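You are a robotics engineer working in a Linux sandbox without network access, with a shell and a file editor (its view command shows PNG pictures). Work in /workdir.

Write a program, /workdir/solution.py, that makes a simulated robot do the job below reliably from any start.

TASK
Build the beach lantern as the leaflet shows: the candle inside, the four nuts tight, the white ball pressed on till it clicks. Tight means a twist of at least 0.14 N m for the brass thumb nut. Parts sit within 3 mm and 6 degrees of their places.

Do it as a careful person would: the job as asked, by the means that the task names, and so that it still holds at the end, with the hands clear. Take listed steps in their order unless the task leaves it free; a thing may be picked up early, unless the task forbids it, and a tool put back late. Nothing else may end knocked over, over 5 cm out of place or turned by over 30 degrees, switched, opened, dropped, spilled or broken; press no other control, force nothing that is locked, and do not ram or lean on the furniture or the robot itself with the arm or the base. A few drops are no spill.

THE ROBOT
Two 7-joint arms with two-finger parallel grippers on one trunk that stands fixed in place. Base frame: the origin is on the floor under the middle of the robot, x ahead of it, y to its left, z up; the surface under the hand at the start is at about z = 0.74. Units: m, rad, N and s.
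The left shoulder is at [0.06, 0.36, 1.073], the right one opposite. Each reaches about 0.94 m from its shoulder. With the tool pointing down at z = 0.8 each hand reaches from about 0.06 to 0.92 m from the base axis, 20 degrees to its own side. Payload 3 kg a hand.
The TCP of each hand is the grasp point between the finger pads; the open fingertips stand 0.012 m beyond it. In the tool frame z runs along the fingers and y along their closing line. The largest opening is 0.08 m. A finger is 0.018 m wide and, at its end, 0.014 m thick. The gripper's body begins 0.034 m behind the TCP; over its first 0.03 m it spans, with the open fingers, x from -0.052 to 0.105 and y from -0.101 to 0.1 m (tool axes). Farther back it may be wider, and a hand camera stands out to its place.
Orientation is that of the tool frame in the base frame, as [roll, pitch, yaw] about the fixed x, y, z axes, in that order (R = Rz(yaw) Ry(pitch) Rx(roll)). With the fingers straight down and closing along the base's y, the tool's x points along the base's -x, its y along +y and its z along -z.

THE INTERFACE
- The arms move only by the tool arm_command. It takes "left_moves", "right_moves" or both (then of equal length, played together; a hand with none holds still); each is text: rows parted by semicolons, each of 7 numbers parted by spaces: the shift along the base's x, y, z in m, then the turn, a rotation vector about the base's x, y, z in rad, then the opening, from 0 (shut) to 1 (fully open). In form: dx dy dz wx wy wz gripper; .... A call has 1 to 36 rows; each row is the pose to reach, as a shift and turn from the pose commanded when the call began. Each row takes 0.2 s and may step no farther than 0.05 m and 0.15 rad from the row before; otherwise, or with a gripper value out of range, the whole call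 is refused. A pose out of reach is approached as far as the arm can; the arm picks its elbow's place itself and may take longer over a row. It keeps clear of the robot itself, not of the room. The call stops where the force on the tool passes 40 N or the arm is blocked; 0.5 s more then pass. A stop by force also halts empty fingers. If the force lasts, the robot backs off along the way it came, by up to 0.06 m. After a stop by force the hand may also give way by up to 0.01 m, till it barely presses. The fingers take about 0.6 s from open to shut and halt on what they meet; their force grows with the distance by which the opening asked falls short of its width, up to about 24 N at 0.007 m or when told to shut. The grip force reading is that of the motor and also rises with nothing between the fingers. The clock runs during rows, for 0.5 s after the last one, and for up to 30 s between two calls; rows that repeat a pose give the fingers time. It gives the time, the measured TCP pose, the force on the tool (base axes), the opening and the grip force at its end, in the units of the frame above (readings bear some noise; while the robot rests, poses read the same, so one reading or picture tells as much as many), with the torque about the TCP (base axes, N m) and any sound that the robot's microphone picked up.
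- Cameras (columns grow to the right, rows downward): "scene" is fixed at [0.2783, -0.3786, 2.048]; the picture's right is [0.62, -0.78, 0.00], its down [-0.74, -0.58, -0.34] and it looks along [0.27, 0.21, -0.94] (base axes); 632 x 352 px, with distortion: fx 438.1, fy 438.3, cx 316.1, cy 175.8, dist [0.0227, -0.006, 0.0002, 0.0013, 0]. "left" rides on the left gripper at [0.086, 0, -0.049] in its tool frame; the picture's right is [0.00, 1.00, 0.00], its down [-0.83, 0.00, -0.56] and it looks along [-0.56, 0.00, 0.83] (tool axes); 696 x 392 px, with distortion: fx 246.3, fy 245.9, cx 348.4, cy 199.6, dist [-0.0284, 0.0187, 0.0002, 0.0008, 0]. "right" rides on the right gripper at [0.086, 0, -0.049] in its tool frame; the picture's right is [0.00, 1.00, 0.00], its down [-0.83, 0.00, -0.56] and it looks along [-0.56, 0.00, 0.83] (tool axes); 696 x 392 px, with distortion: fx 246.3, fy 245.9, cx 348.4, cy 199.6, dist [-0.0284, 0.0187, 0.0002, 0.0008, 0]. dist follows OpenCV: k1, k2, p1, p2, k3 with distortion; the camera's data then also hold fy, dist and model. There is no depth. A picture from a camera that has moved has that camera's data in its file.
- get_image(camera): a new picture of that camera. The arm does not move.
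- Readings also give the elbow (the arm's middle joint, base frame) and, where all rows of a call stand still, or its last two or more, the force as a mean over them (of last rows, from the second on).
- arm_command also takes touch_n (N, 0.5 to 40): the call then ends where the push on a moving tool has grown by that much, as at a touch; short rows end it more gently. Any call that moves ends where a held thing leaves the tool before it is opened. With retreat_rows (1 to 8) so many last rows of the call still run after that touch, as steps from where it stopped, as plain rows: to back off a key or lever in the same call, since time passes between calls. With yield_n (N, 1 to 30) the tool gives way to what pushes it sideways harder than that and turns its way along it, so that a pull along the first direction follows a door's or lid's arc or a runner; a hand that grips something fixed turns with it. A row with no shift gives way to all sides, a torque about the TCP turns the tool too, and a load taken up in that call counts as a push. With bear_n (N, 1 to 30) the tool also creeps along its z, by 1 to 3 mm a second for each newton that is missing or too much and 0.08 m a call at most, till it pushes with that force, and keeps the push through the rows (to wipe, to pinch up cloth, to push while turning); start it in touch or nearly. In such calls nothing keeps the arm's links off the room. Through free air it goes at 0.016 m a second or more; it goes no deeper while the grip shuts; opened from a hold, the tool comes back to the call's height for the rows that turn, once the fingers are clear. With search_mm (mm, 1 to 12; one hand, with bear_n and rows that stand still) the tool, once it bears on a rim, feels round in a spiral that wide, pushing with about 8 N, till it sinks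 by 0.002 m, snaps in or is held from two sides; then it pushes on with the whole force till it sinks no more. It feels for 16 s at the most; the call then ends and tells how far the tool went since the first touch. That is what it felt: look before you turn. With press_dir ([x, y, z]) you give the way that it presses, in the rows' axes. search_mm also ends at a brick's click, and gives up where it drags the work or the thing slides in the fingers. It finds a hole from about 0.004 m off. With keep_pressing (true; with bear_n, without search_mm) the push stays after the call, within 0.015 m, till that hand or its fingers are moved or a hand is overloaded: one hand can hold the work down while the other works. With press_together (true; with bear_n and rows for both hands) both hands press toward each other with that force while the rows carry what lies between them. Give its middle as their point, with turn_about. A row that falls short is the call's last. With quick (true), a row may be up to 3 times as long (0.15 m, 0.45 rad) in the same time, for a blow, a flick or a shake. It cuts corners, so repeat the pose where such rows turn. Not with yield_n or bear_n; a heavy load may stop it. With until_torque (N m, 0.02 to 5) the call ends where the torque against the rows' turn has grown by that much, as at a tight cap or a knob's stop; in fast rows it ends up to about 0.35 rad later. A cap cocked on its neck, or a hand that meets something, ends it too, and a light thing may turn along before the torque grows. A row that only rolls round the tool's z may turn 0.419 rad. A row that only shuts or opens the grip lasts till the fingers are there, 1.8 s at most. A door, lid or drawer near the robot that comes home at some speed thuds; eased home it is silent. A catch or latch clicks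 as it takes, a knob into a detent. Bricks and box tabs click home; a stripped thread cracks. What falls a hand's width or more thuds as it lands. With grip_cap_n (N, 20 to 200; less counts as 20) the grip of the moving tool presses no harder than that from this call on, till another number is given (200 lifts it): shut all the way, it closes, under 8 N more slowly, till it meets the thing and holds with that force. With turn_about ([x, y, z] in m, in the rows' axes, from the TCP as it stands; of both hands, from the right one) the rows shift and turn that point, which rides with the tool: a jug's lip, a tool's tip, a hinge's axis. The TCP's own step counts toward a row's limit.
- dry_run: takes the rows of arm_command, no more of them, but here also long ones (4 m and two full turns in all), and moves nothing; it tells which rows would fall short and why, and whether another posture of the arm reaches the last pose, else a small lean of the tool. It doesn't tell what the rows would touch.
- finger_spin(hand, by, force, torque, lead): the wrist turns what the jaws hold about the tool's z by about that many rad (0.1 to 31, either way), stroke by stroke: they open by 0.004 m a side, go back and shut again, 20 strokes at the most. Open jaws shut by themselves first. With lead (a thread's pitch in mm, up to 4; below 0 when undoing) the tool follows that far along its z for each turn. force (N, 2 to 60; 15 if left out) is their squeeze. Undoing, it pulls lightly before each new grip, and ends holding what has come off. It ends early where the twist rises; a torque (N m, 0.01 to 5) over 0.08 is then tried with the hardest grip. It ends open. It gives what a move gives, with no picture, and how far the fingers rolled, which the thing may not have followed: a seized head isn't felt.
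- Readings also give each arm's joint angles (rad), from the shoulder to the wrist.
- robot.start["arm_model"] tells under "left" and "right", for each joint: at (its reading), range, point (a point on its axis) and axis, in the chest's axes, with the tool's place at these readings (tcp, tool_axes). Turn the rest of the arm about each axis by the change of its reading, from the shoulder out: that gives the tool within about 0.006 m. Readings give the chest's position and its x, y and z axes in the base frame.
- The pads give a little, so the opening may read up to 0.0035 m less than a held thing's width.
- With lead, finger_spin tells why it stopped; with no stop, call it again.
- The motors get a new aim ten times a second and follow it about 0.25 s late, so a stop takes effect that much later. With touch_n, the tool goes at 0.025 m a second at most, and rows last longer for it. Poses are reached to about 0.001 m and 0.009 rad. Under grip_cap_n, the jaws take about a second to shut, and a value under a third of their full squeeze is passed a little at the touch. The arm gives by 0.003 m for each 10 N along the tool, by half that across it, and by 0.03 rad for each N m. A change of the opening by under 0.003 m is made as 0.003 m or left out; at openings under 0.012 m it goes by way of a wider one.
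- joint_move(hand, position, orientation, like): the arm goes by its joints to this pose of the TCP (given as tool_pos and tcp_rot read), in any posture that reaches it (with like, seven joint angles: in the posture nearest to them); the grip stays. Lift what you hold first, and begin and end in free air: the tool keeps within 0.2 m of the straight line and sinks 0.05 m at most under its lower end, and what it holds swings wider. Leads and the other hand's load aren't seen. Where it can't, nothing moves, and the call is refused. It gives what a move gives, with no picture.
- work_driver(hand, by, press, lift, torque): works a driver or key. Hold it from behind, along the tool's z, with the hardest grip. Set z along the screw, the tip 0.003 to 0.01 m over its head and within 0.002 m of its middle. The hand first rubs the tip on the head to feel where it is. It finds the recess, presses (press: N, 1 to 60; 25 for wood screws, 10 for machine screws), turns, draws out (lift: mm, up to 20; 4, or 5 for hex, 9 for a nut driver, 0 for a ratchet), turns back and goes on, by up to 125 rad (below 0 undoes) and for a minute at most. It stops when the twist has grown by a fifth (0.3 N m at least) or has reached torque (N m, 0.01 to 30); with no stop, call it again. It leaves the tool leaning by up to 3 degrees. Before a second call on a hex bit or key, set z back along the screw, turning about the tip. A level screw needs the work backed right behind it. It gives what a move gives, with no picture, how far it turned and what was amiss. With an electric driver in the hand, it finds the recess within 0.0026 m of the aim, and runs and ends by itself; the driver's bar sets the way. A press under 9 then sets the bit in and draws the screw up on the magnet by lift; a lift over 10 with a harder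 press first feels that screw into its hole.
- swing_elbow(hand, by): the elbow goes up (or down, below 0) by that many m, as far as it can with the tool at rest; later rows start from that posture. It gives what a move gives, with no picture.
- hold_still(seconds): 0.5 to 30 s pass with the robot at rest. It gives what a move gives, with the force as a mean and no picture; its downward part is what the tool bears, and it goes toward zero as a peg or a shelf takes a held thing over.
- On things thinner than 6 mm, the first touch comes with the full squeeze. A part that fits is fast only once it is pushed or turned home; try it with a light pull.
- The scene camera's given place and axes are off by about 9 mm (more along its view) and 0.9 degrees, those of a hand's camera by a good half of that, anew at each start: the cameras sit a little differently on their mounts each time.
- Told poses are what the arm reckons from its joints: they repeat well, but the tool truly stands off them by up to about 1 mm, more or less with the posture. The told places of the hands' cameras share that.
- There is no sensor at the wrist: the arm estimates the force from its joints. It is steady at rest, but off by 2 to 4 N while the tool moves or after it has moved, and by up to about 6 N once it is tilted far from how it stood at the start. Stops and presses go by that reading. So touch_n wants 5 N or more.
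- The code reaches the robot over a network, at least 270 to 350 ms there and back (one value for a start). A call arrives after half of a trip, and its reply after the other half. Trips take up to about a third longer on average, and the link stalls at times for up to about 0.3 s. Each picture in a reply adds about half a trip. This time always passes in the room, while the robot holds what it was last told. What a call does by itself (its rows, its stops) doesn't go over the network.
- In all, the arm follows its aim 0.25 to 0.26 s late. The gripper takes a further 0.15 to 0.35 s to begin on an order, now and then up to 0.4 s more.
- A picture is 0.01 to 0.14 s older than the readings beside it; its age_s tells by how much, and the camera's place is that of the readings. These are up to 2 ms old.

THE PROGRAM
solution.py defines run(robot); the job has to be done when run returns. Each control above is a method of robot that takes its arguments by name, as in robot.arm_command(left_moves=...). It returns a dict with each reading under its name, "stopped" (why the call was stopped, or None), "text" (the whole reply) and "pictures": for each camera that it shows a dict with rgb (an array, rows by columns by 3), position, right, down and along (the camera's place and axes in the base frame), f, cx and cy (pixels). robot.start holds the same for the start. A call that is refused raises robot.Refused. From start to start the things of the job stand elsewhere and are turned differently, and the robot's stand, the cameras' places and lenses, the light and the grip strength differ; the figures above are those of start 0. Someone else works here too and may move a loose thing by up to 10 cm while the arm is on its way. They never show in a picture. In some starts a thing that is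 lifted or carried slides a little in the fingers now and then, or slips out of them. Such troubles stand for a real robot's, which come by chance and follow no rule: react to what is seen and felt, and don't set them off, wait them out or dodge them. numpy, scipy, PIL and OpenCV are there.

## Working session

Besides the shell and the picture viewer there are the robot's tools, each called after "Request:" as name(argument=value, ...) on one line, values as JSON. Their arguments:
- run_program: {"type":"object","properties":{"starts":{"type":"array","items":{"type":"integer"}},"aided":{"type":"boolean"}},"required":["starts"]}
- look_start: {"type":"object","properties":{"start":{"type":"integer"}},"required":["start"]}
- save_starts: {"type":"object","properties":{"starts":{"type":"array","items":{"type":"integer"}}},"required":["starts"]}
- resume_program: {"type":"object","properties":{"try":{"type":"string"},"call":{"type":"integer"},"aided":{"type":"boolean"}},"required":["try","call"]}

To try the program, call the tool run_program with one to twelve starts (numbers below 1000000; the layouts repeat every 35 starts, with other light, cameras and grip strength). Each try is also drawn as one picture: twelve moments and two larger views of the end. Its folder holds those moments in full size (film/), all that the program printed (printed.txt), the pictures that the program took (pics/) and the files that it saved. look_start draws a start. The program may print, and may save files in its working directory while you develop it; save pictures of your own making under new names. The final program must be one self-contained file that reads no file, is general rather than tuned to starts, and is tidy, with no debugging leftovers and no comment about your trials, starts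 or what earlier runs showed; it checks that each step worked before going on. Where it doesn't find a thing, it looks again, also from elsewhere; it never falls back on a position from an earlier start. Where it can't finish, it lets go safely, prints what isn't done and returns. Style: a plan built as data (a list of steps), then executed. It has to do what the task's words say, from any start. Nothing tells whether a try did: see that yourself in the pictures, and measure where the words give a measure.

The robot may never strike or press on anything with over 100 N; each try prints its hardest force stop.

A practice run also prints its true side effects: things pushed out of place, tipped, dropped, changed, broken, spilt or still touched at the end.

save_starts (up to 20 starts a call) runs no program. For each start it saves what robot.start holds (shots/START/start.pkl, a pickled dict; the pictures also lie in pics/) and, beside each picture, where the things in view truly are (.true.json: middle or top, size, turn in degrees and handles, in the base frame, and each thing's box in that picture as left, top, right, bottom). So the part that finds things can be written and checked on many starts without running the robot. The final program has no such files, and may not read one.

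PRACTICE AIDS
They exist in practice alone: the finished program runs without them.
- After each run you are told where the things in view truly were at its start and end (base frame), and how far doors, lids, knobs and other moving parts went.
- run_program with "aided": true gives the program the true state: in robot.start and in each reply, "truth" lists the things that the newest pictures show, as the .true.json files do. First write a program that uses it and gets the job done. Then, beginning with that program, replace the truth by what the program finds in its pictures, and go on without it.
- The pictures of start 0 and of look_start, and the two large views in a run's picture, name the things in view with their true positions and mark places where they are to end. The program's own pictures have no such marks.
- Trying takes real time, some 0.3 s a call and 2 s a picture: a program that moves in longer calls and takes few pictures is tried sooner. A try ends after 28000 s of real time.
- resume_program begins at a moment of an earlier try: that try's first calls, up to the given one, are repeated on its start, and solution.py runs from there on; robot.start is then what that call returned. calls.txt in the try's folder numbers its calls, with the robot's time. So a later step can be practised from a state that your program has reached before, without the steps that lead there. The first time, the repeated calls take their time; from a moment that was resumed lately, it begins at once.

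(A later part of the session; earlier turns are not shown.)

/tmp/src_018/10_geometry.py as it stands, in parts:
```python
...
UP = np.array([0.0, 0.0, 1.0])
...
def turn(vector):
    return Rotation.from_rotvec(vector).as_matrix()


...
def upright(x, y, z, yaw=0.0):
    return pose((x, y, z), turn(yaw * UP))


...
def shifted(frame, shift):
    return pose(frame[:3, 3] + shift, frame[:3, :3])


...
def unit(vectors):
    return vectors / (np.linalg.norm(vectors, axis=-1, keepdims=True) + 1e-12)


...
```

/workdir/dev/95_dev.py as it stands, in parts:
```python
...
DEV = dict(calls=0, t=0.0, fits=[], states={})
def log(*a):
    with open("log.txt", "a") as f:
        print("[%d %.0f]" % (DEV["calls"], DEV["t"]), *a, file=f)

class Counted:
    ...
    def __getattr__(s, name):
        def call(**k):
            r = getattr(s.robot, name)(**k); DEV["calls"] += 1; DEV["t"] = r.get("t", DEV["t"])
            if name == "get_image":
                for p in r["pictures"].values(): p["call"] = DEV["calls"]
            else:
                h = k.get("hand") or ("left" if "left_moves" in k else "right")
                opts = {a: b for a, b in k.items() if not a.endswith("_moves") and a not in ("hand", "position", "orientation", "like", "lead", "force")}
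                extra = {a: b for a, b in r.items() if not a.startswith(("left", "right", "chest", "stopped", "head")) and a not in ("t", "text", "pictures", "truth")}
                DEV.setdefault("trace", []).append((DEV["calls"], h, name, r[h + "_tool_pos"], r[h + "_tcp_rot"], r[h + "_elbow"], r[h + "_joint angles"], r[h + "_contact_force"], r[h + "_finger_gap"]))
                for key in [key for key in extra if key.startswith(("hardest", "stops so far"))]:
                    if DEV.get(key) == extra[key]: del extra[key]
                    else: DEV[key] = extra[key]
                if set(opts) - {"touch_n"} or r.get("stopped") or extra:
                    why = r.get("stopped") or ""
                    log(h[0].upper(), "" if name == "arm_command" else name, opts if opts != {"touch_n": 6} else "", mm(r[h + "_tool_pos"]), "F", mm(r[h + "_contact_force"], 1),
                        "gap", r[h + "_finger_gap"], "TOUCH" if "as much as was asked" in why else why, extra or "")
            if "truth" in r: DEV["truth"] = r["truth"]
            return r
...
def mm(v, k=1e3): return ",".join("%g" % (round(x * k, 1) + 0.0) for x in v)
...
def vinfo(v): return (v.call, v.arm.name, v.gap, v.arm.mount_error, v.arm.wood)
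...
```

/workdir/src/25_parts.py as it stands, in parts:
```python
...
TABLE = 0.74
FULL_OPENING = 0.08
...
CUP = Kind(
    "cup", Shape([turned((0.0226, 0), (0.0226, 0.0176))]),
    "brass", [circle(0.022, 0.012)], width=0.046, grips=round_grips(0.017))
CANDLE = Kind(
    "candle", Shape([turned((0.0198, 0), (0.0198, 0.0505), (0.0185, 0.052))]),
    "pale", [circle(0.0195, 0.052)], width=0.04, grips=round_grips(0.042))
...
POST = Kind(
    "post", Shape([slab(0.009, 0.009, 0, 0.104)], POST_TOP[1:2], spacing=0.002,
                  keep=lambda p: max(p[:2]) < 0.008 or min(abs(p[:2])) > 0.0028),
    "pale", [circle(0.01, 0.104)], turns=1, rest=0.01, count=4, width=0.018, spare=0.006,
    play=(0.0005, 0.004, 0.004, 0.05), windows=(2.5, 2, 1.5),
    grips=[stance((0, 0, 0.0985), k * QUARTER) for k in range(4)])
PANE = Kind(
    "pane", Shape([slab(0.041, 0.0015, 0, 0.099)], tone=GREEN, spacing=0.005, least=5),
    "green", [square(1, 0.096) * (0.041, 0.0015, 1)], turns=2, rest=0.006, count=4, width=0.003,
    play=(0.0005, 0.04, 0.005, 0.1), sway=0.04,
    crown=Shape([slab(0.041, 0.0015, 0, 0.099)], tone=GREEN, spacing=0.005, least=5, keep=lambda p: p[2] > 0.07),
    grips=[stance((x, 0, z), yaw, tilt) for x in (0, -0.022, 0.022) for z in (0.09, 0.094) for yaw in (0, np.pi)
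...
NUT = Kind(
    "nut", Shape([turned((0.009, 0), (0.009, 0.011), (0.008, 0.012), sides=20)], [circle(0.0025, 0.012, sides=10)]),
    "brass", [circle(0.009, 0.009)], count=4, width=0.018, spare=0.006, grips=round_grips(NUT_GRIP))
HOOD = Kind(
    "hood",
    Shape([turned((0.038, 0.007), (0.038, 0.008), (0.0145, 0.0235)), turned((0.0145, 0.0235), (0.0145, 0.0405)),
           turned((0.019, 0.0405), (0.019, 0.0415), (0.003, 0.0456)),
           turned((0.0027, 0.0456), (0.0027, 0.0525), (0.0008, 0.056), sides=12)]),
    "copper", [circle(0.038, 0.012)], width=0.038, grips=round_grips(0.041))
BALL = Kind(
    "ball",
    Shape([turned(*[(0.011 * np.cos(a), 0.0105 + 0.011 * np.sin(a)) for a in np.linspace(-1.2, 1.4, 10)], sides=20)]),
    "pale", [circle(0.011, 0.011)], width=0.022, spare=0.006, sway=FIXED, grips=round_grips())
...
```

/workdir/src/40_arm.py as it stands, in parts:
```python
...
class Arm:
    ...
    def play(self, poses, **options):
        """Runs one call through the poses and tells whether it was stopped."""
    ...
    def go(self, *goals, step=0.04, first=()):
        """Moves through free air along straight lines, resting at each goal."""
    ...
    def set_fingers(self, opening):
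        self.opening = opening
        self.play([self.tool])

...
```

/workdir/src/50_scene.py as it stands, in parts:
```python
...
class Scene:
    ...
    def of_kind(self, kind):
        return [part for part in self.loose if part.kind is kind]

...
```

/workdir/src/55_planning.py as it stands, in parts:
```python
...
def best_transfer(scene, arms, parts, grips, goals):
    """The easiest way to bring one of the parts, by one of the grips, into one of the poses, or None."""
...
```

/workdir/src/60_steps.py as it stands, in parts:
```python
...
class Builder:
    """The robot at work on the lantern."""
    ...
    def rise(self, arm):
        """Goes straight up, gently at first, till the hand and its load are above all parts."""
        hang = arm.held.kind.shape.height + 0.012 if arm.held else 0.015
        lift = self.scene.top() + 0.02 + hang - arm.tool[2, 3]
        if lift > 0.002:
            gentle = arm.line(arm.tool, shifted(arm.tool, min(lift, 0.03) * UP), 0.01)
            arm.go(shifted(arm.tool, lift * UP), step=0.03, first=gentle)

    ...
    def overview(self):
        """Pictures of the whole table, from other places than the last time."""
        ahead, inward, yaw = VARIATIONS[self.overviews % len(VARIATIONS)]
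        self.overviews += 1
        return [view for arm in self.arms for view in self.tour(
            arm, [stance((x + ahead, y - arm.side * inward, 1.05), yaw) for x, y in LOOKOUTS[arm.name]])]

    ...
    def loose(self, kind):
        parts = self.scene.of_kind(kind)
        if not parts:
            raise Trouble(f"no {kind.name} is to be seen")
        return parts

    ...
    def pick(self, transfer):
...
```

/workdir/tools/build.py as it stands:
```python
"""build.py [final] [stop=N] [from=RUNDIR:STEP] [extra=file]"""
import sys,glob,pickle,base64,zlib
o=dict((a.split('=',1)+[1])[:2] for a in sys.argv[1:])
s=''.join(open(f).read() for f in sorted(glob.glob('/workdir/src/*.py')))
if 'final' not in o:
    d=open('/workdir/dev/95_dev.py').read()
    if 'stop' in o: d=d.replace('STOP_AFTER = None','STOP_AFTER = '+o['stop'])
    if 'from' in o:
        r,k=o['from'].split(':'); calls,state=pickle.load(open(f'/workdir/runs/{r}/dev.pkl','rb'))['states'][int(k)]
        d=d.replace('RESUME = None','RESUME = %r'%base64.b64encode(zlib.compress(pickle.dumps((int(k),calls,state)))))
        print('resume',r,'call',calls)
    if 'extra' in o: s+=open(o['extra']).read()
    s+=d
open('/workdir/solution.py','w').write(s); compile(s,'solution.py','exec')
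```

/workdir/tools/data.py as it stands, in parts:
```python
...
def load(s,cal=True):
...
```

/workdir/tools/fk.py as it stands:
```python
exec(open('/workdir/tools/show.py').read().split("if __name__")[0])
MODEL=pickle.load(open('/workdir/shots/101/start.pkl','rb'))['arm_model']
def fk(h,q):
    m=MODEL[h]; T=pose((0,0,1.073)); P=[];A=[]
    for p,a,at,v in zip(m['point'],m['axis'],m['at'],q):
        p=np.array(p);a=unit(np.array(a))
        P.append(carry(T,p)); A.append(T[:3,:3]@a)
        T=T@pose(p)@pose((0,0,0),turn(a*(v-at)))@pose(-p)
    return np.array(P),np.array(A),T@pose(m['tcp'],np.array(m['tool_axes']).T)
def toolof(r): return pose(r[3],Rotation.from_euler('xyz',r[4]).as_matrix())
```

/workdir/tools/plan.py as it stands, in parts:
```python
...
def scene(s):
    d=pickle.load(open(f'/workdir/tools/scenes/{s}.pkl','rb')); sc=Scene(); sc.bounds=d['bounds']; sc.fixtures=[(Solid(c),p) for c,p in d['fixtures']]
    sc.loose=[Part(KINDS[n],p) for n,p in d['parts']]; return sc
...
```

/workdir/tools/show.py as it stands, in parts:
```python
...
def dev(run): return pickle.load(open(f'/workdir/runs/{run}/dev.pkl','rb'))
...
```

```bash
cd /workdir; grep -v "STEP\|END" runs/023_start4/log.txt | cut -c1-260 | head -30; cat > /tmp/post.py <<'E'
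exec(open('/workdir/tools/fk.py').read())
import glob
def model(h,tool,k):
    side=1 if h=='left' else -1; S=np.array([0.06,0.36*side,1.073])
    axis=tool[:3,2]; flange=tool[:3,3]-0.207*axis-S
    hint=unit(flange*(1,1,0))
    for _ in range(3):
        out=unit(hint-axis*(hint@axis)); c=flange-0.088*out; r=np.linalg.norm(c)
        across=unit(np.cross(UP,c))
        bend=0.2117+np.arccos(np.clip((r*r+0.0476)/(0.7856*r),-1,1))
        fore=turn(bend*across)@c/r
        hint=turn(-k*across)@fore
    out=unit(hint-axis*(hint@axis))
    return flange-0.088*out+S,fore,out
rows=[]
for f in sorted(glob.glob('/workdir/runs/023_*'))+['/workdir/runs/022_start66','/workdir/runs/022_start75','/workdir/runs/022_start62']:
    D=dev(f.split('/')[-1]); last=None
    for r in D['trace']:
        T=toolof(r)
        if T[2,2]>-0.96 and (last is None or np.abs(T-last).max()>0.05):
            last=T
            P,A,_=fk(r[1],r[6]); W=P[4]; out=unit(T[:3,3]-0.207*T[:3,2]-W); d=A[4]*np.sign(A[4]@(W-P[3]))
            s=1 if r[1]=='left' else -1
            az=np.arctan2(T[1,3]-0.36*s,T[0,3]-0.06); o,sw=T[:2,2]@turn(az*UP)[:2,:2]
            e=[]
            for k in (0,0.2,0.4):
                w,fo,ou=model(r[1],T,k); e+= [np.degrees(np.arccos(min(1,ou@out)))]
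            w,fo,ou=model(r[1],T,0.2)
            print(f[-8:],r[0],r[1][0],'o %.2f in %.2f'%(o,-s*sw),np.round(r[6],2),'out err',np.round(e),'fore err %.0f'%np.degrees(np.arccos(min(1,fo@d))),'elbow y %.2f'%(s*r[5][1]))
E
python3 /tmp/post.py
```

```text
[6 14] TILT left 630.9,279.7,1000 yaw -0.56 tilt -0.96 wt 0.36 err 0.3,-0.2,-0.1 -0.1,0,0.1 [ 0.27  0.83 -0.03  1.05 -0.29  2.17 -0.37]
[9 23] TILT left 615.4,3.5,1000 yaw -2.57 tilt 0.58 wt -1.22 err -0.5,0.1,0.5 0,0.1,0.3 [ 0.07  0.66  0.5   1.4   0.21  1.44 -2.12]
[12 32] TILT left 648.6,162.2,1000 yaw 0.09 tilt 0.63 wt 1.20 err 0.2,-0.4,-0.5 0.2,0,0.1 [ 0.52  0.16 -0.24  2.24 -0.88  0.24  1.18]
[15 40] TILT left 617.9,265.9,1000 yaw 1.29 tilt 1.26 wt 2.25 err -0.3,0.3,-0.5 0,0.2,-0.1 [ 1.56  0.79 -1.23  2.08 -0.6   1.03  2.07]
[18 51] TILT left 749.6,-47.6,1000 yaw -1.24 tilt 0.80 wt 0.08 err 5.6,-1.1,-5.8 -0.2,0,-2.8 [ 0.42  0.64  0.08  1.51  0.96  0.6  -1.44]
[20 57] RAISED Trouble('the left hand fell short')
[25 70] TILT left 478.1,27.3,1000 yaw -0.02 tilt -1.32 wt 1.43 err 0.7,-0.8,0.4 0,0.1,-0.3 [0.11 0.89 0.53 1.24 0.35 2.2  0.74]
[28 81] TILT left 467.6,95.3,1000 yaw -2.83 tilt 0.65 wt -1.46 err -1,0,0.3 0,-0.1,-0.2 [ 0.1   0.19  0.33  2.02  0.37  1.45 -2.52]
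[32 93] TILT left 635.2,-8,1000 yaw 0.27 tilt 0.96 wt 1.63 err -0.6,0.2,0.1 -0.1,0,-0.1 [ 0.84  0.35 -0.18  1.95 -1.35  0.7   2.  ]
[36 105] TILT left 492.1,-69.3,1000 yaw -3.06 tilt -0.54 wt -1.49 err 0.1,0.2,-0.2 -0.3,-0.2,0.1 [ 0.27  0.19  0.59  2.13 -0.88  0.7  -1.57]
[39 112] TILT left 655.7,157.3,1000 yaw -2.45 tilt 0.79 wt -1.34 err -0.7,0.5,0 -0.2,0,-0.1 [-0.27  0.73  0.59  1.36  0.26  1.62 -2.21]
[45 130] TILT right 680.3,-257.9,1000 yaw 1.22 tilt -1.38 wt 0.28 err 0.1,0.1,-0.3 0,0.1,-0.1 [ 0.61  1.   -0.29  1.02 -0.79  2.08 -0.94]
[48 139] TILT right 514.1,-255.4,1000 yaw 0.07 tilt -1.07 wt -0.94 err -0.2,-0.2,0.1 0,-0.2,-0.1 [ 0.24  0.53 -0.09  1.58  0.13  2.09  0.07]
[51 149] TILT right 540.9,64.7,1000 yaw 2.56 tilt 0.88 wt 1.05 err 0.3,-0.1,0.1 0.1,0,0.2 [ 0.21  0.63  0.38  1.49  0.56  1.48 -2.15]
[55 162] TILT right 645.8,-228.3,1000 yaw -0.69 tilt 1.30 wt -1.70 err 0.2,0.2,-0.1 0.2,0.2,0.1 [ 1.79  1.34 -1.44  2.36  0.13  0.14  1.41]
[57 168] R  {} 458.5,-180.4,997.4 F -0.6,0.2,-0.3 gap 0.08 stopped in row 6 (right hand): the arm was blocked (forearm on something outside); the commanded pose is now the measured one {'the right forearm leant on something, up to 72 N': '', 'hardest press of 
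[58 169] R  {} 456.8,-179.8,997.4 F -1.3,0.2,0 gap 0.08 stopped in row 3 (right hand): the arm was blocked (forearm on something outside); the commanded pose is now the measured one {'the right forearm leant on something, up to 24 N': '', 'stops so far': 2}
[58 169] TILT right 440.2,-177.8,1000 yaw -1.05 tilt -1.06 wt -2.29 err -7.1,13.4,-7.4 1.1,-57,-2.1 [ 1.32 -0.37 -0.91  2.52 -0.29  0.87  1.66]
[59 170] R  {} 451.1,-178.9,997.1 F -1.1,-1.1,-0.6 gap 0.08 stopped in row 1 (right hand): the arm was blocked (forearm on something outside); the commanded pose is now the measured one {'the right forearm leant on something, up to 21 N': '', 'stops so far': 3
[60 172] R  {} 456.1,-187,997.6 F -0.8,-0.5,0.5 gap 0.08 stopped in row 2 (right hand): the arm was blocked (forearm on something outside); the commanded pose is now the measured one {'the right forearm leant on something, up to 51 N': '', 'stops so far': 4}
[60 172] RAISED Trouble('the right hand was stopped on its way')
[61 173] R  {} 463.2,-196.9,1001.5 F 0,1.5,-1.5 gap 0.08 stopped in row 2 (right hand): the arm was blocked (forearm on something outside); the commanded pose is now the measured one {'the right forearm leant on something, up to 25 N': '', 'stops so far': 5}
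[61 173] RAISED Trouble('the right hand was stopped on its way')
[62 175] R  {} 467.9,-207.3,1002.9 F -1.7,-0.7,-1.7 gap 0.08 stopped in row 2 (right hand): the arm was blocked (forearm on something outside); the commanded pose is now the measured one {'the right forearm leant on something, up to 51 N': '', 'stops so far': 
[62 175] RAISED Trouble('the right hand was stopped on its way')
[63 177] R  {} 480.4,-227.9,1008.2 F -1.3,-1.7,-0.4 gap 0.08 stopped in row 3 (right hand): the arm was blocked (forearm on something outside); the commanded pose is now the measured one {'the right forearm leant on something, up to 57 N': '', 'stops so far': 
[63 177] RAISED Trouble('the right hand was stopped on its way')
[64 179] R  {} 492.9,-247.4,1015.8 F -0.2,0.3,0.5 gap 0.08 stopped in row 3 (right hand): the arm was blocked (forearm on something outside); the commanded pose is now the measured one {'the right forearm leant on something, up to 23 N': '', 'stops so far': 8}
[64 179] RAISED Trouble('the right hand was stopped on its way')
[65 181] R  {} 501.7,-261.6,1019.7 F -1.5,0.1,0.6 gap 0.08 stopped in row 3 (right hand): the arm was blocked (forearm on something outside); the commanded pose is now the measured one {'the right forearm leant on something, up to 48 N': '', 'stops so far': 9}
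3_start1 6 l o 0.66 in -0.71 [ 1.76  1.37 -1.41  2.1   0.04  0.07  1.45] out err [54. 43. 32.] fore err 56 elbow y 0.04
3_start1 9 l o 0.64 in 0.27 [ 0.92  0.08 -0.25  2.3   1.51  0.25 -1.74] out err [20. 12. 37.] fore err 8 elbow y 0.29
3_start1 12 l o -0.42 in 0.85 [ 0.84  0.44 -0.74  1.99  0.9   2.03  0.4 ] out err [ 8. 15. 23.] fore err 12 elbow y 0.26
3_start1 15 l o 0.39 in -0.83 [ 2.28  1.22 -1.5   2.45  0.11  0.43  1.44] out err [53. 44. 34.] fore err 56 elbow y 0.08
3_start1 18 l o -0.78 in 0.40 [ 2.75 -0.88 -2.04  1.61 -0.1   1.98  0.79] out err [28. 24. 19.] fore err 26 elbow y 0.39
3_start1 24 r o 0.47 in 0.12 [ 0.3   0.03  0.52  2.42  0.41  0.22 -0.6 ] out err [ 7.  6. 11.] fore err 2 elbow y 0.30
3_start1 27 r o -0.10 in 0.97 [-0.39  0.77  0.69  1.6   0.77  1.5  -2.17] out err [ 8.  1. 10.] fore err 17 elbow y 0.41
3_start1 30 r o -0.26 in -0.43 [ 0.36  0.49  0.26  1.57 -0.52  1.48 -0.71] out err [ 4.  8. 12.] fore err 4 elbow y 0.26
3_start1 33 r o -0.37 in -0.90 [ 0.52  0.65  0.19  1.56 -0.98  2.   -0.67] out err [ 2. 10. 20.] fore err 4 elbow y 0.22
3_start1 36 r o -0.62 in -0.00 [ 0.37  0.72  0.3   1.19 -0.14  1.92  0.09] out err [5. 5. 5.] fore err 5 elbow y 0.24
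3_start2 5 l o -0.52 in 0.23 [ 0.76  0.26 -0.28  1.89  0.24  1.58 -2.91] out err [2. 4. 6.] fore err 3 elbow y 0.27
3_start2 8 l o 0.32 in -0.89 [ 1.56  0.61 -0.71  1.82 -1.08  1.02 -0.97] out err [ 5.  4. 14.] fore err 16 elbow y 0.13
3_start2 11 l o 0.46 in -0.84 [ 2.17  1.13 -1.4   2.14 -0.41  0.43  1.83] out err [30. 20. 10.] fore err 49 elbow y 0.07
3_start2 14 l o -0.20 in -0.87 [ 1.31  0.56 -0.71  1.81 -0.62  1.46 -0.92] out err [9. 2. 6.] fore err 15 elbow y 0.16
3_start2 17 l o 0.57 in 0.59 [ 0.7   0.18 -0.4   2.2   1.54  0.76 -2.12] out err [ 1. 12. 24.] fore err 5 elbow y 0.30
3_start2 23 r o 0.07 in 0.94 [-0.05  0.84  0.6   1.39  0.79  1.33 -2.03] out err [ 7.  2. 11.] fore err 15 elbow y 0.33
3_start2 26 r o 0.44 in -0.52 [ 0.99  0.29 -0.56  2.07 -0.93  0.57  1.72] out err [ 5.  6. 16.] fore err 8 elbow y 0.25
3_start2 29 r o 0.14 in -0.86 [ 0.65  0.06  0.3   2.34 -1.1   1.32 -0.75] out err [ 0.  8. 16.] fore err 2 elbow y 0.28
3_start2 32 r o 0.27 in -0.52 [ 0.76  0.26 -0.27  2.01 -0.76  0.78 -1.42] out err [ 3.  6. 13.] fore err 4 elbow y 0.27
3_start2 35 r o 0.40 in -0.88 [ 0.81  0.24 -0.09  2.22 -1.49  1.3  -0.7 ] out err [ 1.  9. 18.] fore err 3 elbow y 0.25
3_start3 4 l o -0.35 in 0.56 [ 0.7   0.08 -0.56  2.19  0.53  1.47 -2.58] out err [ 1.  6. 11.] fore err 1 elbow y 0.33
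3_start3 7 l o 0.52 in 0.35 [ 0.4   0.34 -0.22  1.95  1.07  0.49 -1.46] out err [ 0. 15. 25.] fore err 4 elbow y 0.31
3_start3 10 l o 0.29 in -0.92 [ 1.08  0.4  -0.5   2.04 -1.26  1.25 -0.79] out err [ 2.  7. 17.] fore err 9 elbow y 0.21
3_start3 13 l o 0.57 in 0.26 [ 0.65  0.28  0.03  2.06  0.98  0.28 -1.27] out err [ 9. 15. 26.] fore err 4 elbow y 0.26
3_start3 16 l o -0.39 in 0.63 [ 0.22  0.84  0.04  1.04  0.58  1.84 -2.31] out err [ 1.  5. 12.] fore err 2 elbow y 0.29
3_start3 22 r o 0.23 in -0.55 [ 0.42 -0.14 -0.07  2.49 -0.9   0.85 -1.18] out err [ 0.  9. 16.] fore err 2 elbow y 0.35
3_start3 25 r o 0.49 in 0.62 [ 0.15  0.27 -0.04  2.04  1.32  0.78 -2.01] out err [ 1. 11. 22.] fore err 3 elbow y 0.34
3_start3 28 r o -0.24 in 0.42 [ 0.48  0.53 -0.4   1.53  0.57  1.5   0.7 ] out err [ 6. 10. 14.] fore err 6 elbow y 0.28
3_start3 32 r o -0.40 in 0.79 [-0.02  0.78  0.01  1.24  0.77  1.9  -2.34] out err [ 0.  7. 15.] fore err 2 elbow y 0.36
3_start3 35 r o -0.31 in 0.52 [ 0.61  0.65 -0.26  1.33  0.61  1.66  0.71] out err [ 4.  9. 14.] fore err 4 elbow y 0.23
3_start4 6 l o -0.75 in -0.34 [ 0.27  0.83 -0.03  1.05 -0.29  2.17 -0.37] out err [1. 4. 9.] fore err 1 elbow y 0.28
3_start4 9 l o -0.23 in 0.50 [ 0.07  0.66  0.5   1.4   0.21  1.44 -2.12] out err [8. 4. 1.] fore err 10 elbow y 0.30
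3_start4 12 l o 0.54 in -0.23 [ 0.52  0.16 -0.24  2.24 -0.88  0.24  1.18] out err [12. 12. 23.] fore err 4 elbow y 0.31
3_start4 15 l o 0.10 in -0.94 [ 1.56  0.79 -1.23  2.08 -0.6   1.03  2.07] out err [18.  9.  1.] fore err 33 elbow y 0.12
3_start4 18 l o 0.54 in 0.47 [ 0.42  0.64  0.08  1.51  0.96  0.6  -1.44] out err [ 3.  9. 19.] fore err 3 elbow y 0.25
3_start4 25 l o -0.77 in 0.59 [0.11 0.89 0.53 1.24 0.35 2.2  0.74] out err [12.  5.  6.] fore err 12 elbow y 0.29
3_start4 28 l o -0.38 in 0.47 [ 0.1   0.19  0.33  2.02  0.37  1.45 -2.52] out err [2. 2. 6.] fore err 3 elbow y 0.32
3_start4 32 l o 0.55 in -0.61 [ 0.84  0.35 -0.18  1.95 -1.35  0.7   2.  ] out err [ 2. 11. 22.] fore err 4 elbow y 0.23
3_start4 36 l o 0.33 in -0.39 [ 0.27  0.19  0.59  2.13 -0.88  0.7  -1.57] out err [ 4. 13. 20.] fore err 4 elbow y 0.28
3_start4 39 l o -0.37 in 0.61 [-0.27  0.73  0.59  1.36  0.26  1.62 -2.21] out err [9. 4. 2.] fore err 12 elbow y 0.39
3_start4 45 r o -0.48 in -0.86 [ 0.61  1.   -0.29  1.02 -0.79  2.08 -0.94] out err [ 4.  5. 17.] fore err 7 elbow y 0.20
3_start4 48 r o -0.86 in 0.14 [ 0.24  0.53 -0.09  1.58  0.13  2.09  0.07] out err [1. 2. 4.] fore err 1 elbow y 0.31
3_start4 51 r o -0.20 in 0.74 [ 0.21  0.63  0.38  1.49  0.56  1.48 -2.15] out err [6. 1. 8.] fore err 8 elbow y 0.28
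3_start4 55 r o 0.58 in -0.76 [ 1.79  1.34 -1.44  2.36  0.13  0.14  1.41] out err [59. 49. 38.] fore err 59 elbow y 0.04
3_start5 4 l o 0.55 in -0.32 [ 0.2  -0.06  0.46  2.47 -1.23  0.29  1.61] out err [ 9. 14. 29.] fore err 6 elbow y 0.31
3_start5 7 l o 0.31 in -0.85 [ 2.26  1.19 -1.48  2.31  0.08  0.57  1.49] out err [49. 39. 30.] fore err 52 elbow y 0.08
3_start5 10 l o 0.09 in -0.89 [ 1.72 -0.01 -0.96  2.43 -1.06  1.4  -0.69] out err [ 0.  8. 16.] fore err 2 elbow y 0.31
3_start5 13 l o 0.18 in -0.49 [ 2.18 -0.29 -1.5   2.3  -1.02  1.05 -1.11] out err [ 9. 17. 23.] fore err 13 elbow y 0.38
3_start5 16 l o 0.49 in 0.48 [ 2.38 -0.88 -1.77  2.24 -0.64  0.3  -0.56] out err [74. 60. 49.] fore err 34 elbow y 0.48
3_start5 22 r o 0.28 in -0.88 [ 1.26  0.67 -0.88  1.83 -0.87  0.96  2.07] out err [10.  0.  9.] fore err 21 elbow y 0.15
3_start5 25 r o -0.34 in 0.91 [ 0.32  0.6  -0.27  1.65  1.02  1.99  0.64] out err [ 3. 11. 20.] fore err 6 elbow y 0.31
3_start5 29 r o -0.59 in 0.73 [ 0.67  0.47 -0.76  1.91  0.74  2.08 -2.86] out err [10. 16. 22.] fore err 13 elbow y 0.28
3_start5 32 r o -0.66 in -0.00 [ 0.58  0.77 -0.6   1.22  0.28  1.98 -3.35] out err [12. 12. 11.] fore err 11 elbow y 0.25
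3_start5 36 r o 0.45 in -0.25 [ 1.65  0.83 -1.14  1.82  0.79  0.55  0.13] out err [52. 43. 37.] fore err 26 elbow y 0.10
3_start6 6 l o 0.48 in 0.84 [ 0.09  0.23  0.09  2.23  1.57  1.21 -2.43] out err [ 1.  9. 19.] fore err 3 elbow y 0.34
3_start6 9 l o -0.33 in 0.72 [ 0.38  0.42 -0.07  1.75  0.69  1.64  0.7 ] out err [ 0.  6. 13.] fore err 1 elbow y 0.29
3_start6 12 l o -0.45 in -0.84 [ 0.97  0.77 -0.04  1.32 -0.83  2.01 -0.76] out err [ 1.  8. 17.] fore err 2 elbow y 0.13
3_start6 15 l o -0.58 in 0.32 [ 0.25  0.73 -0.13  1.16  0.34  1.93  0.37] out err [2. 5. 9.] fore err 2 elbow y 0.30
3_start6 18 l o 0.54 in 0.82 [-0.19  0.4   0.37  2.03  1.61  1.1  -2.41] out err [ 0. 10. 20.] fore err 7 elbow y 0.37
3_start6 24 r o 0.59 in -0.64 [ 0.96  0.31 -0.15  2.03 -1.52  0.76 -0.98] out err [ 2. 11. 23.] fore err 4 elbow y 0.23
3_start6 27 r o 0.53 in 0.51 [ 0.18  0.4   0.24  1.88  1.12  0.55 -1.74] out err [ 4. 10. 21.] fore err 5 elbow y 0.31
3_start6 30 r o 0.33 in -0.89 [ 0.65  0.2  -0.03  2.24 -1.39  1.31 -0.72] out err [ 1.  9. 18.] fore err 2 elbow y 0.27
3_start6 33 r o 0.55 in -0.22 [ 0.64  0.08 -0.51  2.35 -0.95  0.19  1.22] out err [19. 12. 25.] fore err 5 elbow y 0.33
3_start6 37 r o 0.60 in -0.27 [ 0.58  0.13 -0.13  2.26 -1.24  0.25 -1.6 ] out err [15. 15. 32.] fore err 6 elbow y 0.30
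3_start7 5 l o 0.16 in -0.81 [ 1.62  0.45 -0.76  1.95 -0.81  1.04  2.07] out err [ 7.  1. 10.] fore err 14 elbow y 0.17
3_start7 8 l o -0.44 in 0.70 [ 0.63  0.57 -0.44  1.58  0.79  1.88  0.55] out err [ 6. 12. 19.] fore err 8 elbow y 0.25
3_start7 12 l o 0.38 in -0.52 [ 0.98  0.23 -0.5   2.11 -0.88  0.64 -1.41] out err [ 4.  6. 15.] fore err 6 elbow y 0.26
3_start7 16 l o -0.31 in 0.79 [ 0.78  0.34 -0.51  1.96  0.84  1.73  0.57] out err [ 4. 10. 17.] fore err 6 elbow y 0.27
3_start7 19 l o -0.53 in 0.76 [ 0.49  0.81 -0.2   1.22  0.84  2.11  0.67] out err [ 3. 11. 20.] fore err 4 elbow y 0.24
3_start7 25 r o 0.66 in 0.55 [ 0.01  0.12  0.25  2.27  1.7   0.64 -2.23] out err [ 2. 12. 26.] fore err 5 elbow y 0.34
3_start7 28 r o -0.02 in -0.83 [-0.7  -0.56  1.56  2.4  -0.45  1.04  2.06] out err [20. 12.  5.] fore err 27 elbow y 0.19
3_start7 32 r o 0.64 in -0.51 [-0.09  0.12  0.54  2.27 -1.67  0.64 -1.  ] out err [ 3. 12. 27.] fore err 5 elbow y 0.33
3_start7 35 r o 0.33 in -0.42 [-0.03  0.34  0.37  1.91 -0.88  0.78 -1.57] out err [ 3. 12. 18.] fore err 5 elbow y 0.34
3_start7 38 r o -0.64 in -0.18 [ 0.54  0.76  0.46  1.17 -0.38  2.   -0.07] out err [ 8. 10. 12.] fore err 8 elbow y 0.19
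3_start8 6 l o -0.93 in 0.05 [ 0.61  0.76 -0.36  1.3   0.15  2.33 -3.26] out err [ 9.  9. 10.] fore err 7 elbow y 0.23
3_start8 9 l o -0.54 in 0.01 [ 0.53  0.76 -0.39  1.13  0.22  1.87 -3.25] out err [7. 7. 7.] fore err 7 elbow y 0.25
3_start8 13 l o 0.24 in -0.90 [-0.68 -1.27  1.63  2.46  0.1   0.66  1.54] out err [51. 42. 33.] fore err 58 elbow y 0.11
3_start8 16 l o -0.64 in 0.40 [-0.27  0.79  1.04  1.58 -0.12  1.82  0.78] out err [22. 19. 15.] fore err 22 elbow y 0.36
3_start8 19 l o 0.02 in -0.90 [ 0.11  0.46  1.04  2.07 -1.29  1.75 -0.66] out err [ 6. 14. 22.] fore err 18 elbow y 0.27
3_start8 25 r o -0.33 in 0.54 [0.06 0.55 0.51 1.58 0.28 1.5  0.86] out err [8. 3. 2.] fore err 9 elbow y 0.30
3_start8 28 r o -0.11 in 0.79 [-0.59  0.62  0.8   1.72  0.47  1.28 -2.05] out err [12.  5.  2.] fore err 17 elbow y 0.44
3_start8 31 r o -0.48 in -0.83 [ 0.75  0.87  0.31  1.19 -1.03  2.17 -0.71] out err [ 4. 12. 22.] fore err 7 elbow y 0.14
3_start8 34 r o 0.35 in -0.71 [-0.52 -0.31  1.4   2.46 -0.97  0.72  2.07] out err [ 8.  2. 11.] fore err 16 elbow y 0.25
3_start8 37 r o -0.71 in -0.45 [-0.01  0.39  0.53  1.86 -0.44  1.94 -0.2 ] out err [ 7. 10. 15.] fore err 7 elbow y 0.32
_start66 31 r o 0.30 in -0.01 [ 0.36  0.24  0.08  2.25 -0.07  0.35  0.05] out err [2. 2. 2.] fore err 1 elbow y 0.30
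_start66 35 r o -0.39 in -0.01 [ 0.37  0.64  0.09  1.47 -0.05  1.44  0.03] out err [2. 2. 2.] fore err 2 elbow y 0.26
_start66 44 l o 0.29 in 0.00 [ 0.35  0.36  0.29  2.09 -0.22  0.42  0.15] out err [9. 9. 9.] fore err 4 elbow y 0.28
_start66 48 l o -0.39 in -0.00 [ 0.46  0.82  0.26  1.18 -0.17  1.56  0.09] out err [5. 5. 5.] fore err 5 elbow y 0.21
_start66 96 r o 0.39 in 0.11 [-0.04  1.09  0.03  1.08  0.17  0.58 -0.42] out err [1. 2. 4.] fore err 1 elbow y 0.37
_start66 100 r o 0.39 in 0.11 [-0.04  1.24  0.04  0.97  0.17  0.54 -0.43] out err [1. 2. 5.] fore err 1 elbow y 0.37
_start66 102 r o 0.41 in -0.02 [ 0.33  0.47  0.02  2.39  0.34 -0.15 -0.26] out err [170.  56.  19.] fore err 1 elbow y 0.29
_start66 105 r o 0.41 in -0.02 [ 0.6   0.22 -0.27  2.44  0.24  0.07 -0.16] out err [35. 13. 12.] fore err 2 elbow y 0.30
_start66 609 l o 0.30 in 0.00 [ 0.27  0.34  0.14  2.1  -0.1   0.4   0.06] out err [4. 4. 4.] fore err 2 elbow y 0.30
_start66 613 l o -0.38 in -0.00 [ 0.33  0.8   0.13  1.19 -0.09  1.55  0.04] out err [2. 2. 2.] fore err 2 elbow y 0.26
_start66 615 l o 0.40 in -0.09 [ 0.45  0.81 -0.05  1.7  -0.24  0.24  0.44] out err [5. 3. 6.] fore err 2 elbow y 0.24
_start66 618 l o 0.43 in -0.08 [ 0.4   0.61  0.    1.76 -0.23  0.34  0.36] out err [1. 5. 7.] fore err 0 elbow y 0.26
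_start66 647 l o 0.30 in 0.00 [ 0.11  0.36  0.3   2.09 -0.23  0.41  0.15] out err [9. 9. 9.] fore err 4 elbow y 0.32
_start66 651 l o -0.39 in 0.00 [ 0.24  0.82  0.27  1.17 -0.17  1.57  0.09] out err [6. 6. 5.] fore err 5 elbow y 0.27
_start66 654 l o 0.45 in -0.39 [ 0.15  0.52  0.31  1.84 -1.17  0.6  -1.49] out err [ 2. 16. 26.] fore err 6 elbow y 0.30
_start66 655 l o 0.61 in -0.24 [ 0.22  0.83  0.17  1.64 -1.67  0.29 -1.32] out err [32.  8. 42.] fore err 10 elbow y 0.28
_start66 659 l o 0.48 in -0.13 [ 0.09  0.99  0.31  1.56 -1.32  0.29 -1.9 ] out err [30. 30. 43.] fore err 11 elbow y 0.31
_start66 661 l o 0.52 in -0.01 [ 0.54  0.85  0.    1.75 -0.22 -0.    0.22] out err [85.  8. 10.] fore err 1 elbow y 0.21
_start66 662 l o 0.51 in -0.02 [ 0.49  0.59  0.07  1.83 -0.21  0.19  0.19] out err [4. 7. 8.] fore err 1 elbow y 0.24
_start66 684 l o 0.36 in -0.26 [ 0.59  0.67 -0.22  1.89 -0.59  0.26 -1.96] out err [14.  3. 13.] fore err 7 elbow y 0.23
_start66 685 l o 0.45 in -0.18 [ 0.48  0.79 -0.13  1.76 -0.66  0.14 -2.17] out err [24.  9. 19.] fore err 5 elbow y 0.24
_start66 686 l o 0.46 in -0.18 [ 0.38  0.55  0.01  1.83 -0.6   0.33 -2.31] out err [ 1. 11. 17.] fore err 2 elbow y 0.27
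_start66 710 l o 0.36 in -0.26 [ 0.52  0.67 -0.15  1.88 -0.7   0.29 -1.89] out err [10.  7. 17.] fore err 5 elbow y 0.24
_start66 711 l o 0.48 in -0.15 [ 0.39  0.82 -0.04  1.7  -0.78  0.15 -2.19] out err [24. 15. 25.] fore err 4 elbow y 0.25
_start66 712 l o 0.48 in -0.15 [ 0.26  0.59  0.14  1.78 -0.68  0.33 -2.35] out err [ 3. 15. 20.] fore err 2 elbow y 0.29
_start66 734 l o 0.36 in -0.26 [ 0.47  0.67 -0.1   1.87 -0.75  0.3  -1.85] out err [ 8.  9. 19.] fore err 4 elbow y 0.25
_start66 735 l o 0.47 in -0.13 [ 0.33  0.85  0.03  1.68 -0.83  0.16 -2.19] out err [22. 19. 28.] fore err 3 elbow y 0.26
_start66 736 l o 0.47 in -0.13 [ 0.19  0.6   0.22  1.78 -0.7   0.34 -2.37] out err [ 8. 18. 22.] fore err 4 elbow y 0.30
_start66 737 l o 0.48 in -0.13 [ 0.33  0.86  0.03  1.67 -0.88  0.16 -2.14] out err [26. 19. 30.] fore err 4 elbow y 0.26
_start66 738 l o 0.48 in -0.13 [ 0.18  0.6   0.23  1.78 -0.74  0.34 -2.33] out err [ 8. 18. 23.] fore err 4 elbow y 0.30
_start66 762 l o 0.36 in -0.26 [ 0.49  0.67 -0.13  1.88 -0.73  0.3  -1.87] out err [ 8.  9. 18.] fore err 5 elbow y 0.25
_start66 763 l o 0.47 in -0.16 [ 0.39  0.82 -0.03  1.71 -0.8   0.16 -2.14] out err [21. 15. 26.] fore err 4 elbow y 0.25
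_start66 764 l o 0.47 in -0.16 [ 0.26  0.57  0.15  1.8  -0.69  0.35 -2.31] out err [ 4. 15. 21.] fore err 3 elbow y 0.29
_start66 788 l o 0.37 in -0.27 [ 0.41  0.66 -0.04  1.87 -0.85  0.33 -1.79] out err [ 5. 12. 22.] fore err 3 elbow y 0.26
_start66 789 l o 0.48 in -0.13 [ 0.32  0.87  0.04  1.66 -0.93  0.16 -2.1 ] out err [28. 21. 32.] fore err 4 elbow y 0.27
_start66 792 l o 0.50 in -0.13 [ 0.17  0.63  0.24  1.76 -0.8   0.32 -2.29] out err [ 7. 20. 25.] fore err 5 elbow y 0.30
_start75 31 r o 0.30 in -0.01 [ 0.38  0.34  0.12  2.12 -0.12  0.38  0.09] out err [3. 4. 4.] fore err 1 elbow y 0.28
_start75 35 r o -0.39 in 0.00 [ 0.41  0.79  0.13  1.21 -0.08  1.55  0.05] out err [2. 2. 2.] fore err 3 elbow y 0.24
_start75 44 l o 0.30 in 0.01 [ 0.31  0.36  0.25  2.1  -0.18  0.4   0.12] out err [8. 8. 8.] fore err 3 elbow y 0.28
_start75 48 l o -0.39 in -0.00 [ 0.42  0.81  0.22  1.18 -0.15  1.56  0.08] out err [4. 4. 4.] fore err 4 elbow y 0.23
_start75 412 r o 0.30 in -0.01 [ 0.27  0.35  0.17  2.1  -0.14  0.4   0.11] out err [5. 5. 5.] fore err 2 elbow y 0.30
_start75 416 r o -0.39 in 0.00 [ 0.34  0.8   0.17  1.18 -0.11  1.56  0.06] out err [3. 3. 3.] fore err 3 elbow y 0.25
_start75 418 r o 0.58 in -0.31 [ 0.46  1.17 -0.11  1.06 -0.74  0.37 -1.96] out err [ 6.  9. 18.] fore err 4 elbow y 0.23
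_start75 420 r o 0.49 in -0.30 [ 0.42  1.29 -0.03  0.91 -0.66  0.5  -2.05] out err [ 2.  8. 15.] fore err 2 elbow y 0.23
_start75 422 r o 0.52 in -0.26 [ 0.4   1.34 -0.    0.89 -0.67  0.44 -2.12] out err [ 1. 10. 17.] fore err 2 elbow y 0.23
_start75 424 r o 0.50 in 0.04 [ 0.56  0.85 -0.05  1.72  0.68  0.05 -0.66] out err [54. 23. 28.] fore err 2 elbow y 0.21
_start75 427 r o 0.50 in 0.04 [ 0.69  0.61 -0.22  1.82  0.56  0.23 -0.5 ] out err [14. 19. 21.] fore err 4 elbow y 0.22
_start62 30 r o 0.30 in -0.01 [ 0.36  0.34  0.1   2.1  -0.1   0.39  0.07] out err [3. 3. 4.] fore err 1 elbow y 0.29
_start62 34 r o -0.39 in -0.00 [ 0.39  0.8   0.11  1.19 -0.07  1.56  0.04] out err [2. 2. 2.] fore err 2 elbow y 0.24
_start62 43 l o 0.30 in -0.00 [ 0.31  0.36  0.24  2.1  -0.19  0.4   0.14] out err [7. 8. 8.] fore err 3 elbow y 0.29
_start62 47 l o -0.39 in 0.00 [ 0.4   0.82  0.23  1.18 -0.14  1.56  0.07] out err [4. 4. 4.] fore err 4 elbow y 0.23
_start62 494 l o 0.37 in -0.15 [-0.12  0.87  0.4   1.29 -0.69  0.72 -2.35] out err [11. 14. 17.] fore err 8 elbow y 0.36
_start62 495 l o 0.43 in -0.06 [-0.11  1.17  0.41  1.08 -0.73  0.56 -2.61] out err [15. 17. 19.] fore err 9 elbow y 0.36
_start62 499 l o 0.43 in -0.06 [-0.06  1.33  0.38  0.93 -0.73  0.52 -2.62] out err [14. 17. 18.] fore err 8 elbow y 0.35
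_start62 501 l o 0.44 in -0.03 [ 0.    0.51  0.2   2.22 -2.15  0.05 -1.11] out err [64. 55. 59.] fore err 19 elbow y 0.34
_start62 504 l o 0.44 in -0.03 [-0.09  0.11  0.33  2.57 -0.74  0.02 -2.44] out err [74. 24. 30.] fore err 3 elbow y 0.34
_start62 591 r o 0.30 in -0.00 [ 0.25 -0.15  0.22  2.7   0.09  0.29 -0.06] out err [4. 3. 3.] fore err 1 elbow y 0.34
_start62 593 r o -0.39 in -0.00 [ 0.24  0.23  0.22  2.06 -0.05  1.27  0.04] out err [2. 2. 2.] fore err 2 elbow y 0.31
_start62 710 r o 0.29 in -0.06 [ 0.03  1.16 -0.14  0.99  0.08  0.7   0.2 ] out err [4. 3. 2.] fore err 3 elbow y 0.36
_start62 714 r o 0.29 in -0.06 [ 0.02  1.29 -0.13  0.9   0.08  0.66  0.21] out err [4. 2. 1.] fore err 3 elbow y 0.36
_start62 716 r o 0.30 in 0.00 [ 0.22  0.72  0.01  1.9  -0.03  0.22 -0.  ] out err [2. 1. 1.] fore err 0 elbow y 0.30
_start62 719 r o 0.30 in 0.01 [ 0.23  0.4   0.    1.94  0.    0.5  -0.02] out err [0. 0. 0.] fore err 0 elbow y 0.31
```

```bash
cd /workdir; cat > exp/drops.py <<'E'


def drop_one(b, kind, rng, share=None):
    sc = b.scene
    site = upright(0.52, -0.02, TABLE + 0.02)
    tr = best_transfer(sc, b.arms, [p for p in sc.of_kind(kind) if p.stands], kind.grips, [None])
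    return tr


def drop(b, kind, rng, reach=(0.0, 0.6)):
    sc = b.scene
    options = []
    for p in sc.of_kind(kind):
        tr = p.stands and best_transfer(sc, b.arms, [p], kind.grips, [p.settled])
        if tr:
            options.append(tr)
    if not options:
        return log("NO", kind.name)
    tr = min(options, key=lambda t: t.cost + rng.uniform(0, 0.5))
    arm = tr.arm
    try:
        b.pick(tr)
        b.rise(arm)
        way = (np.array([0.52, -0.02, arm.tool[2, 3]]) - arm.tool[:3, 3]) * rng.uniform(*reach)
        step = unit(way) * 0.015
        if np.linalg.norm(way) > 0.05:
            arm.go(shifted(arm.tool, way - 3 * step))
        arm.opening = min(FULL_OPENING, kind.width + 0.03)
        arm.held = None
        arm.play([shifted(arm.tool, k * step) for k in range(1, 6)])
        log("DROPPED", kind.name, mm(arm.tool[:3, 3]), repr(arm.heard)); arm.heard = ""
    except Trouble as e:
        log("RAISED", kind.name, e)
        arm.held = None
        arm.set_fingers(FULL_OPENING)
        b.rise(arm)


def drop_all(b):
    rng = np.random.default_rng(int(b.scene.loose[0].place[0, 3] * 1e6))
    for kind in (POST, PANE, HOOD, CANDLE, CUP, NUT, BALL):
        drop(b, kind, rng)
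    views = b.overview()
    DEV["after"] = [vinfo(v) for v in views]
    del views
    seen = {}
    truth = DEV["truth"]
    DEV["close"] = []
    for t in truth:
        log("TRUTH", {k: v for k, v in t.items() if k not in ("box", "boxes")})


def plan():
    return [("survey", Builder.survey), ("drops", drop_all), ("take the hands away", Builder.withdraw)]
E
python3 - <<'E'
import json,glob
f=glob.glob('/workdir/shots/101/pics/*scene*.true.json')+glob.glob('/workdir/shots/101/*scene*.true.json'); print(f); d=json.load(open(f[0])); print(len(d)); print(d[:3] if isinstance(d,list) else d)
E
python3 - <<'E'
import re
s=open('/workdir/dev/95_dev.py').read()
s=s.replace('''            if "truth" in r: DEV["truth"] = r["truth"]''','''            if r.get("truth"):
                DEV["truth"] = r["truth"]; DEV.setdefault("truths", {})[DEV["calls"]] = r["truth"] if name == "get_image" else None''')
open('/workdir/dev/95_dev.py','w').write(s)
E
python3 tools/build.py extra=exp/drops.py
```

```text
['/workdir/shots/101/pics/000_scene.true.json']
2
{'time_s': 0.0, 'things': [{'name': 'lantern base', 'centre': [0.657, -0.085, 0.809], 'size': [0.126, 0.126, 0.137], 'yaw': -78.0, 'tilt': 0, 'foot_top_z': [0.74, 0.877], 'box': [285, 173, 349, 257]}, {'name': 'grooved post', 'centre': [0.618, 0.115, 0.802], 'size': [0.018, 0.018, 0.104], 'yaw': -86.0, 'tilt': 0, 'foot_top_z': [0.75, 0.854], 'box': [297, 218, 311, 286]}, {'name': 'sea-glass pane', 'centre': [0.717, 0.128, 0.795], 'size': [0.082, 0.003, 0.099], 'yaw': 2.0, 'tilt': 2, 'foot_top_z': [0.746, 0.845], 'box': [216, 221, 267, 275]}, {'name': 'grooved post', 'centre': [0.615, 0.165, 0.802], 'size': [0.018, 0.018, 0.104], 'yaw': -86.0, 'tilt': 0, 'foot_top_z': [0.75, 0.854], 'box': [288, 227, 304, 300]}, {'name': 'sea-glass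 pane', 'centre': [0.715, 0.178, 0.795], 'size': [0.082, 0.003, 0.099], 'yaw': 2.0, 'tilt': 2, 'foot_top_z': [0.746, 0.845], 'box': [201, 230, 256, 288]}, {'name': 'grooved post', 'centre': [0.611, 0.215, 0.802], 'size': [0.018, 0.018, 0.104], 'yaw': -86.0, 'tilt': 0, 'foot_top_z': [0.75, 0.854], 'box': [277, 238, 295, 317]}, {'name': 'sea-glass pane', 'centre': [0.714, 0.228, 0.795], 'size': [0.082, 0.003, 0.099], 'yaw': 2.0, 'tilt': 2, 'foot_top_z': [0.746, 0.845], 'box': [183, 241, 243, 304]}, {'name': 'grooved post', 'centre': [0.608, 0.265, 0.802], 'size': [0.018, 0.018, 0.104], 'yaw': -86.0, 'tilt': 0, 'foot_top_z': [0.75, 0.854], 'box': [264, 250, 285, 336]}, {'name': 'sea-glass pane', 'centre': [0.712, 0.278, 0.795], 'size': [0.082, 0.003, 0.099], 'yaw': 2.0, 'tilt': 2, 'foot_top_z': [0.746, 0.845], 'box': [162, 253, 226, 321]}, {'name': 'brass candle cup', 'centre': [0.517, -0.105, 0.749], 'size': [0.046, 0.046, 0.018], 'yaw': -63.0, 'tilt': 0, 'foot_top_z': [0.74, 0.758], 'box': [377, 236, 401, 253]}, {'name': 'cream votive candle', 'centre': [0.903, -0.372, 0.769], 'size': [0.04, 0.04, 0.059], 'yaw': -37.0, 'tilt': 0, 'foot_top_z': [0.74, 0.799], 'box': [254, 183, 267, 204]}, {'name': 'top frame', 'centre': [0.738, -0.238, 0.745], 'size': [0.126, 0.126, 0.01], 'yaw': -90.0, 'tilt': 0, 'foot_top_z': [0.74, 0.75], 'box': [268, 210, 335, 229]}, {'name': 'copper hood', 'centre': [0.63, -0.367, 0.768], 'size': [0.076, 0.076, 0.056], 'yaw': -7.0, 'tilt': 0, 'foot_top_z': [0.74, 0.796], 'box': [344, 190, 373, 214]}, {'name': 'brass thumb nut', 'centre': [0.467, 0.034, 0.746], 'size': [0.019, 0.018, 0.012], 'yaw': 97.0, 'tilt': 0, 'foot_top_z': [0.74, 0.752], 'box': [401, 271, 413, 282]}, {'name': 'brass thumb nut', 'centre': [0.741, 0.061, 0.749], 'size': [0.019, 0.018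, 0.012], 'yaw': -106.0, 'tilt': 90, 'foot_top_z': [0.736, 0.762]}, {'name': 'brass thumb nut', 'centre': [0.579, -0.285, 0.746], 'size': [0.019, 0.018, 0.012], 'yaw': 9.0, 'tilt': 0, 'foot_top_z': [0.74, 0.752], 'box': [369, 215, 378, 223]}]}
```

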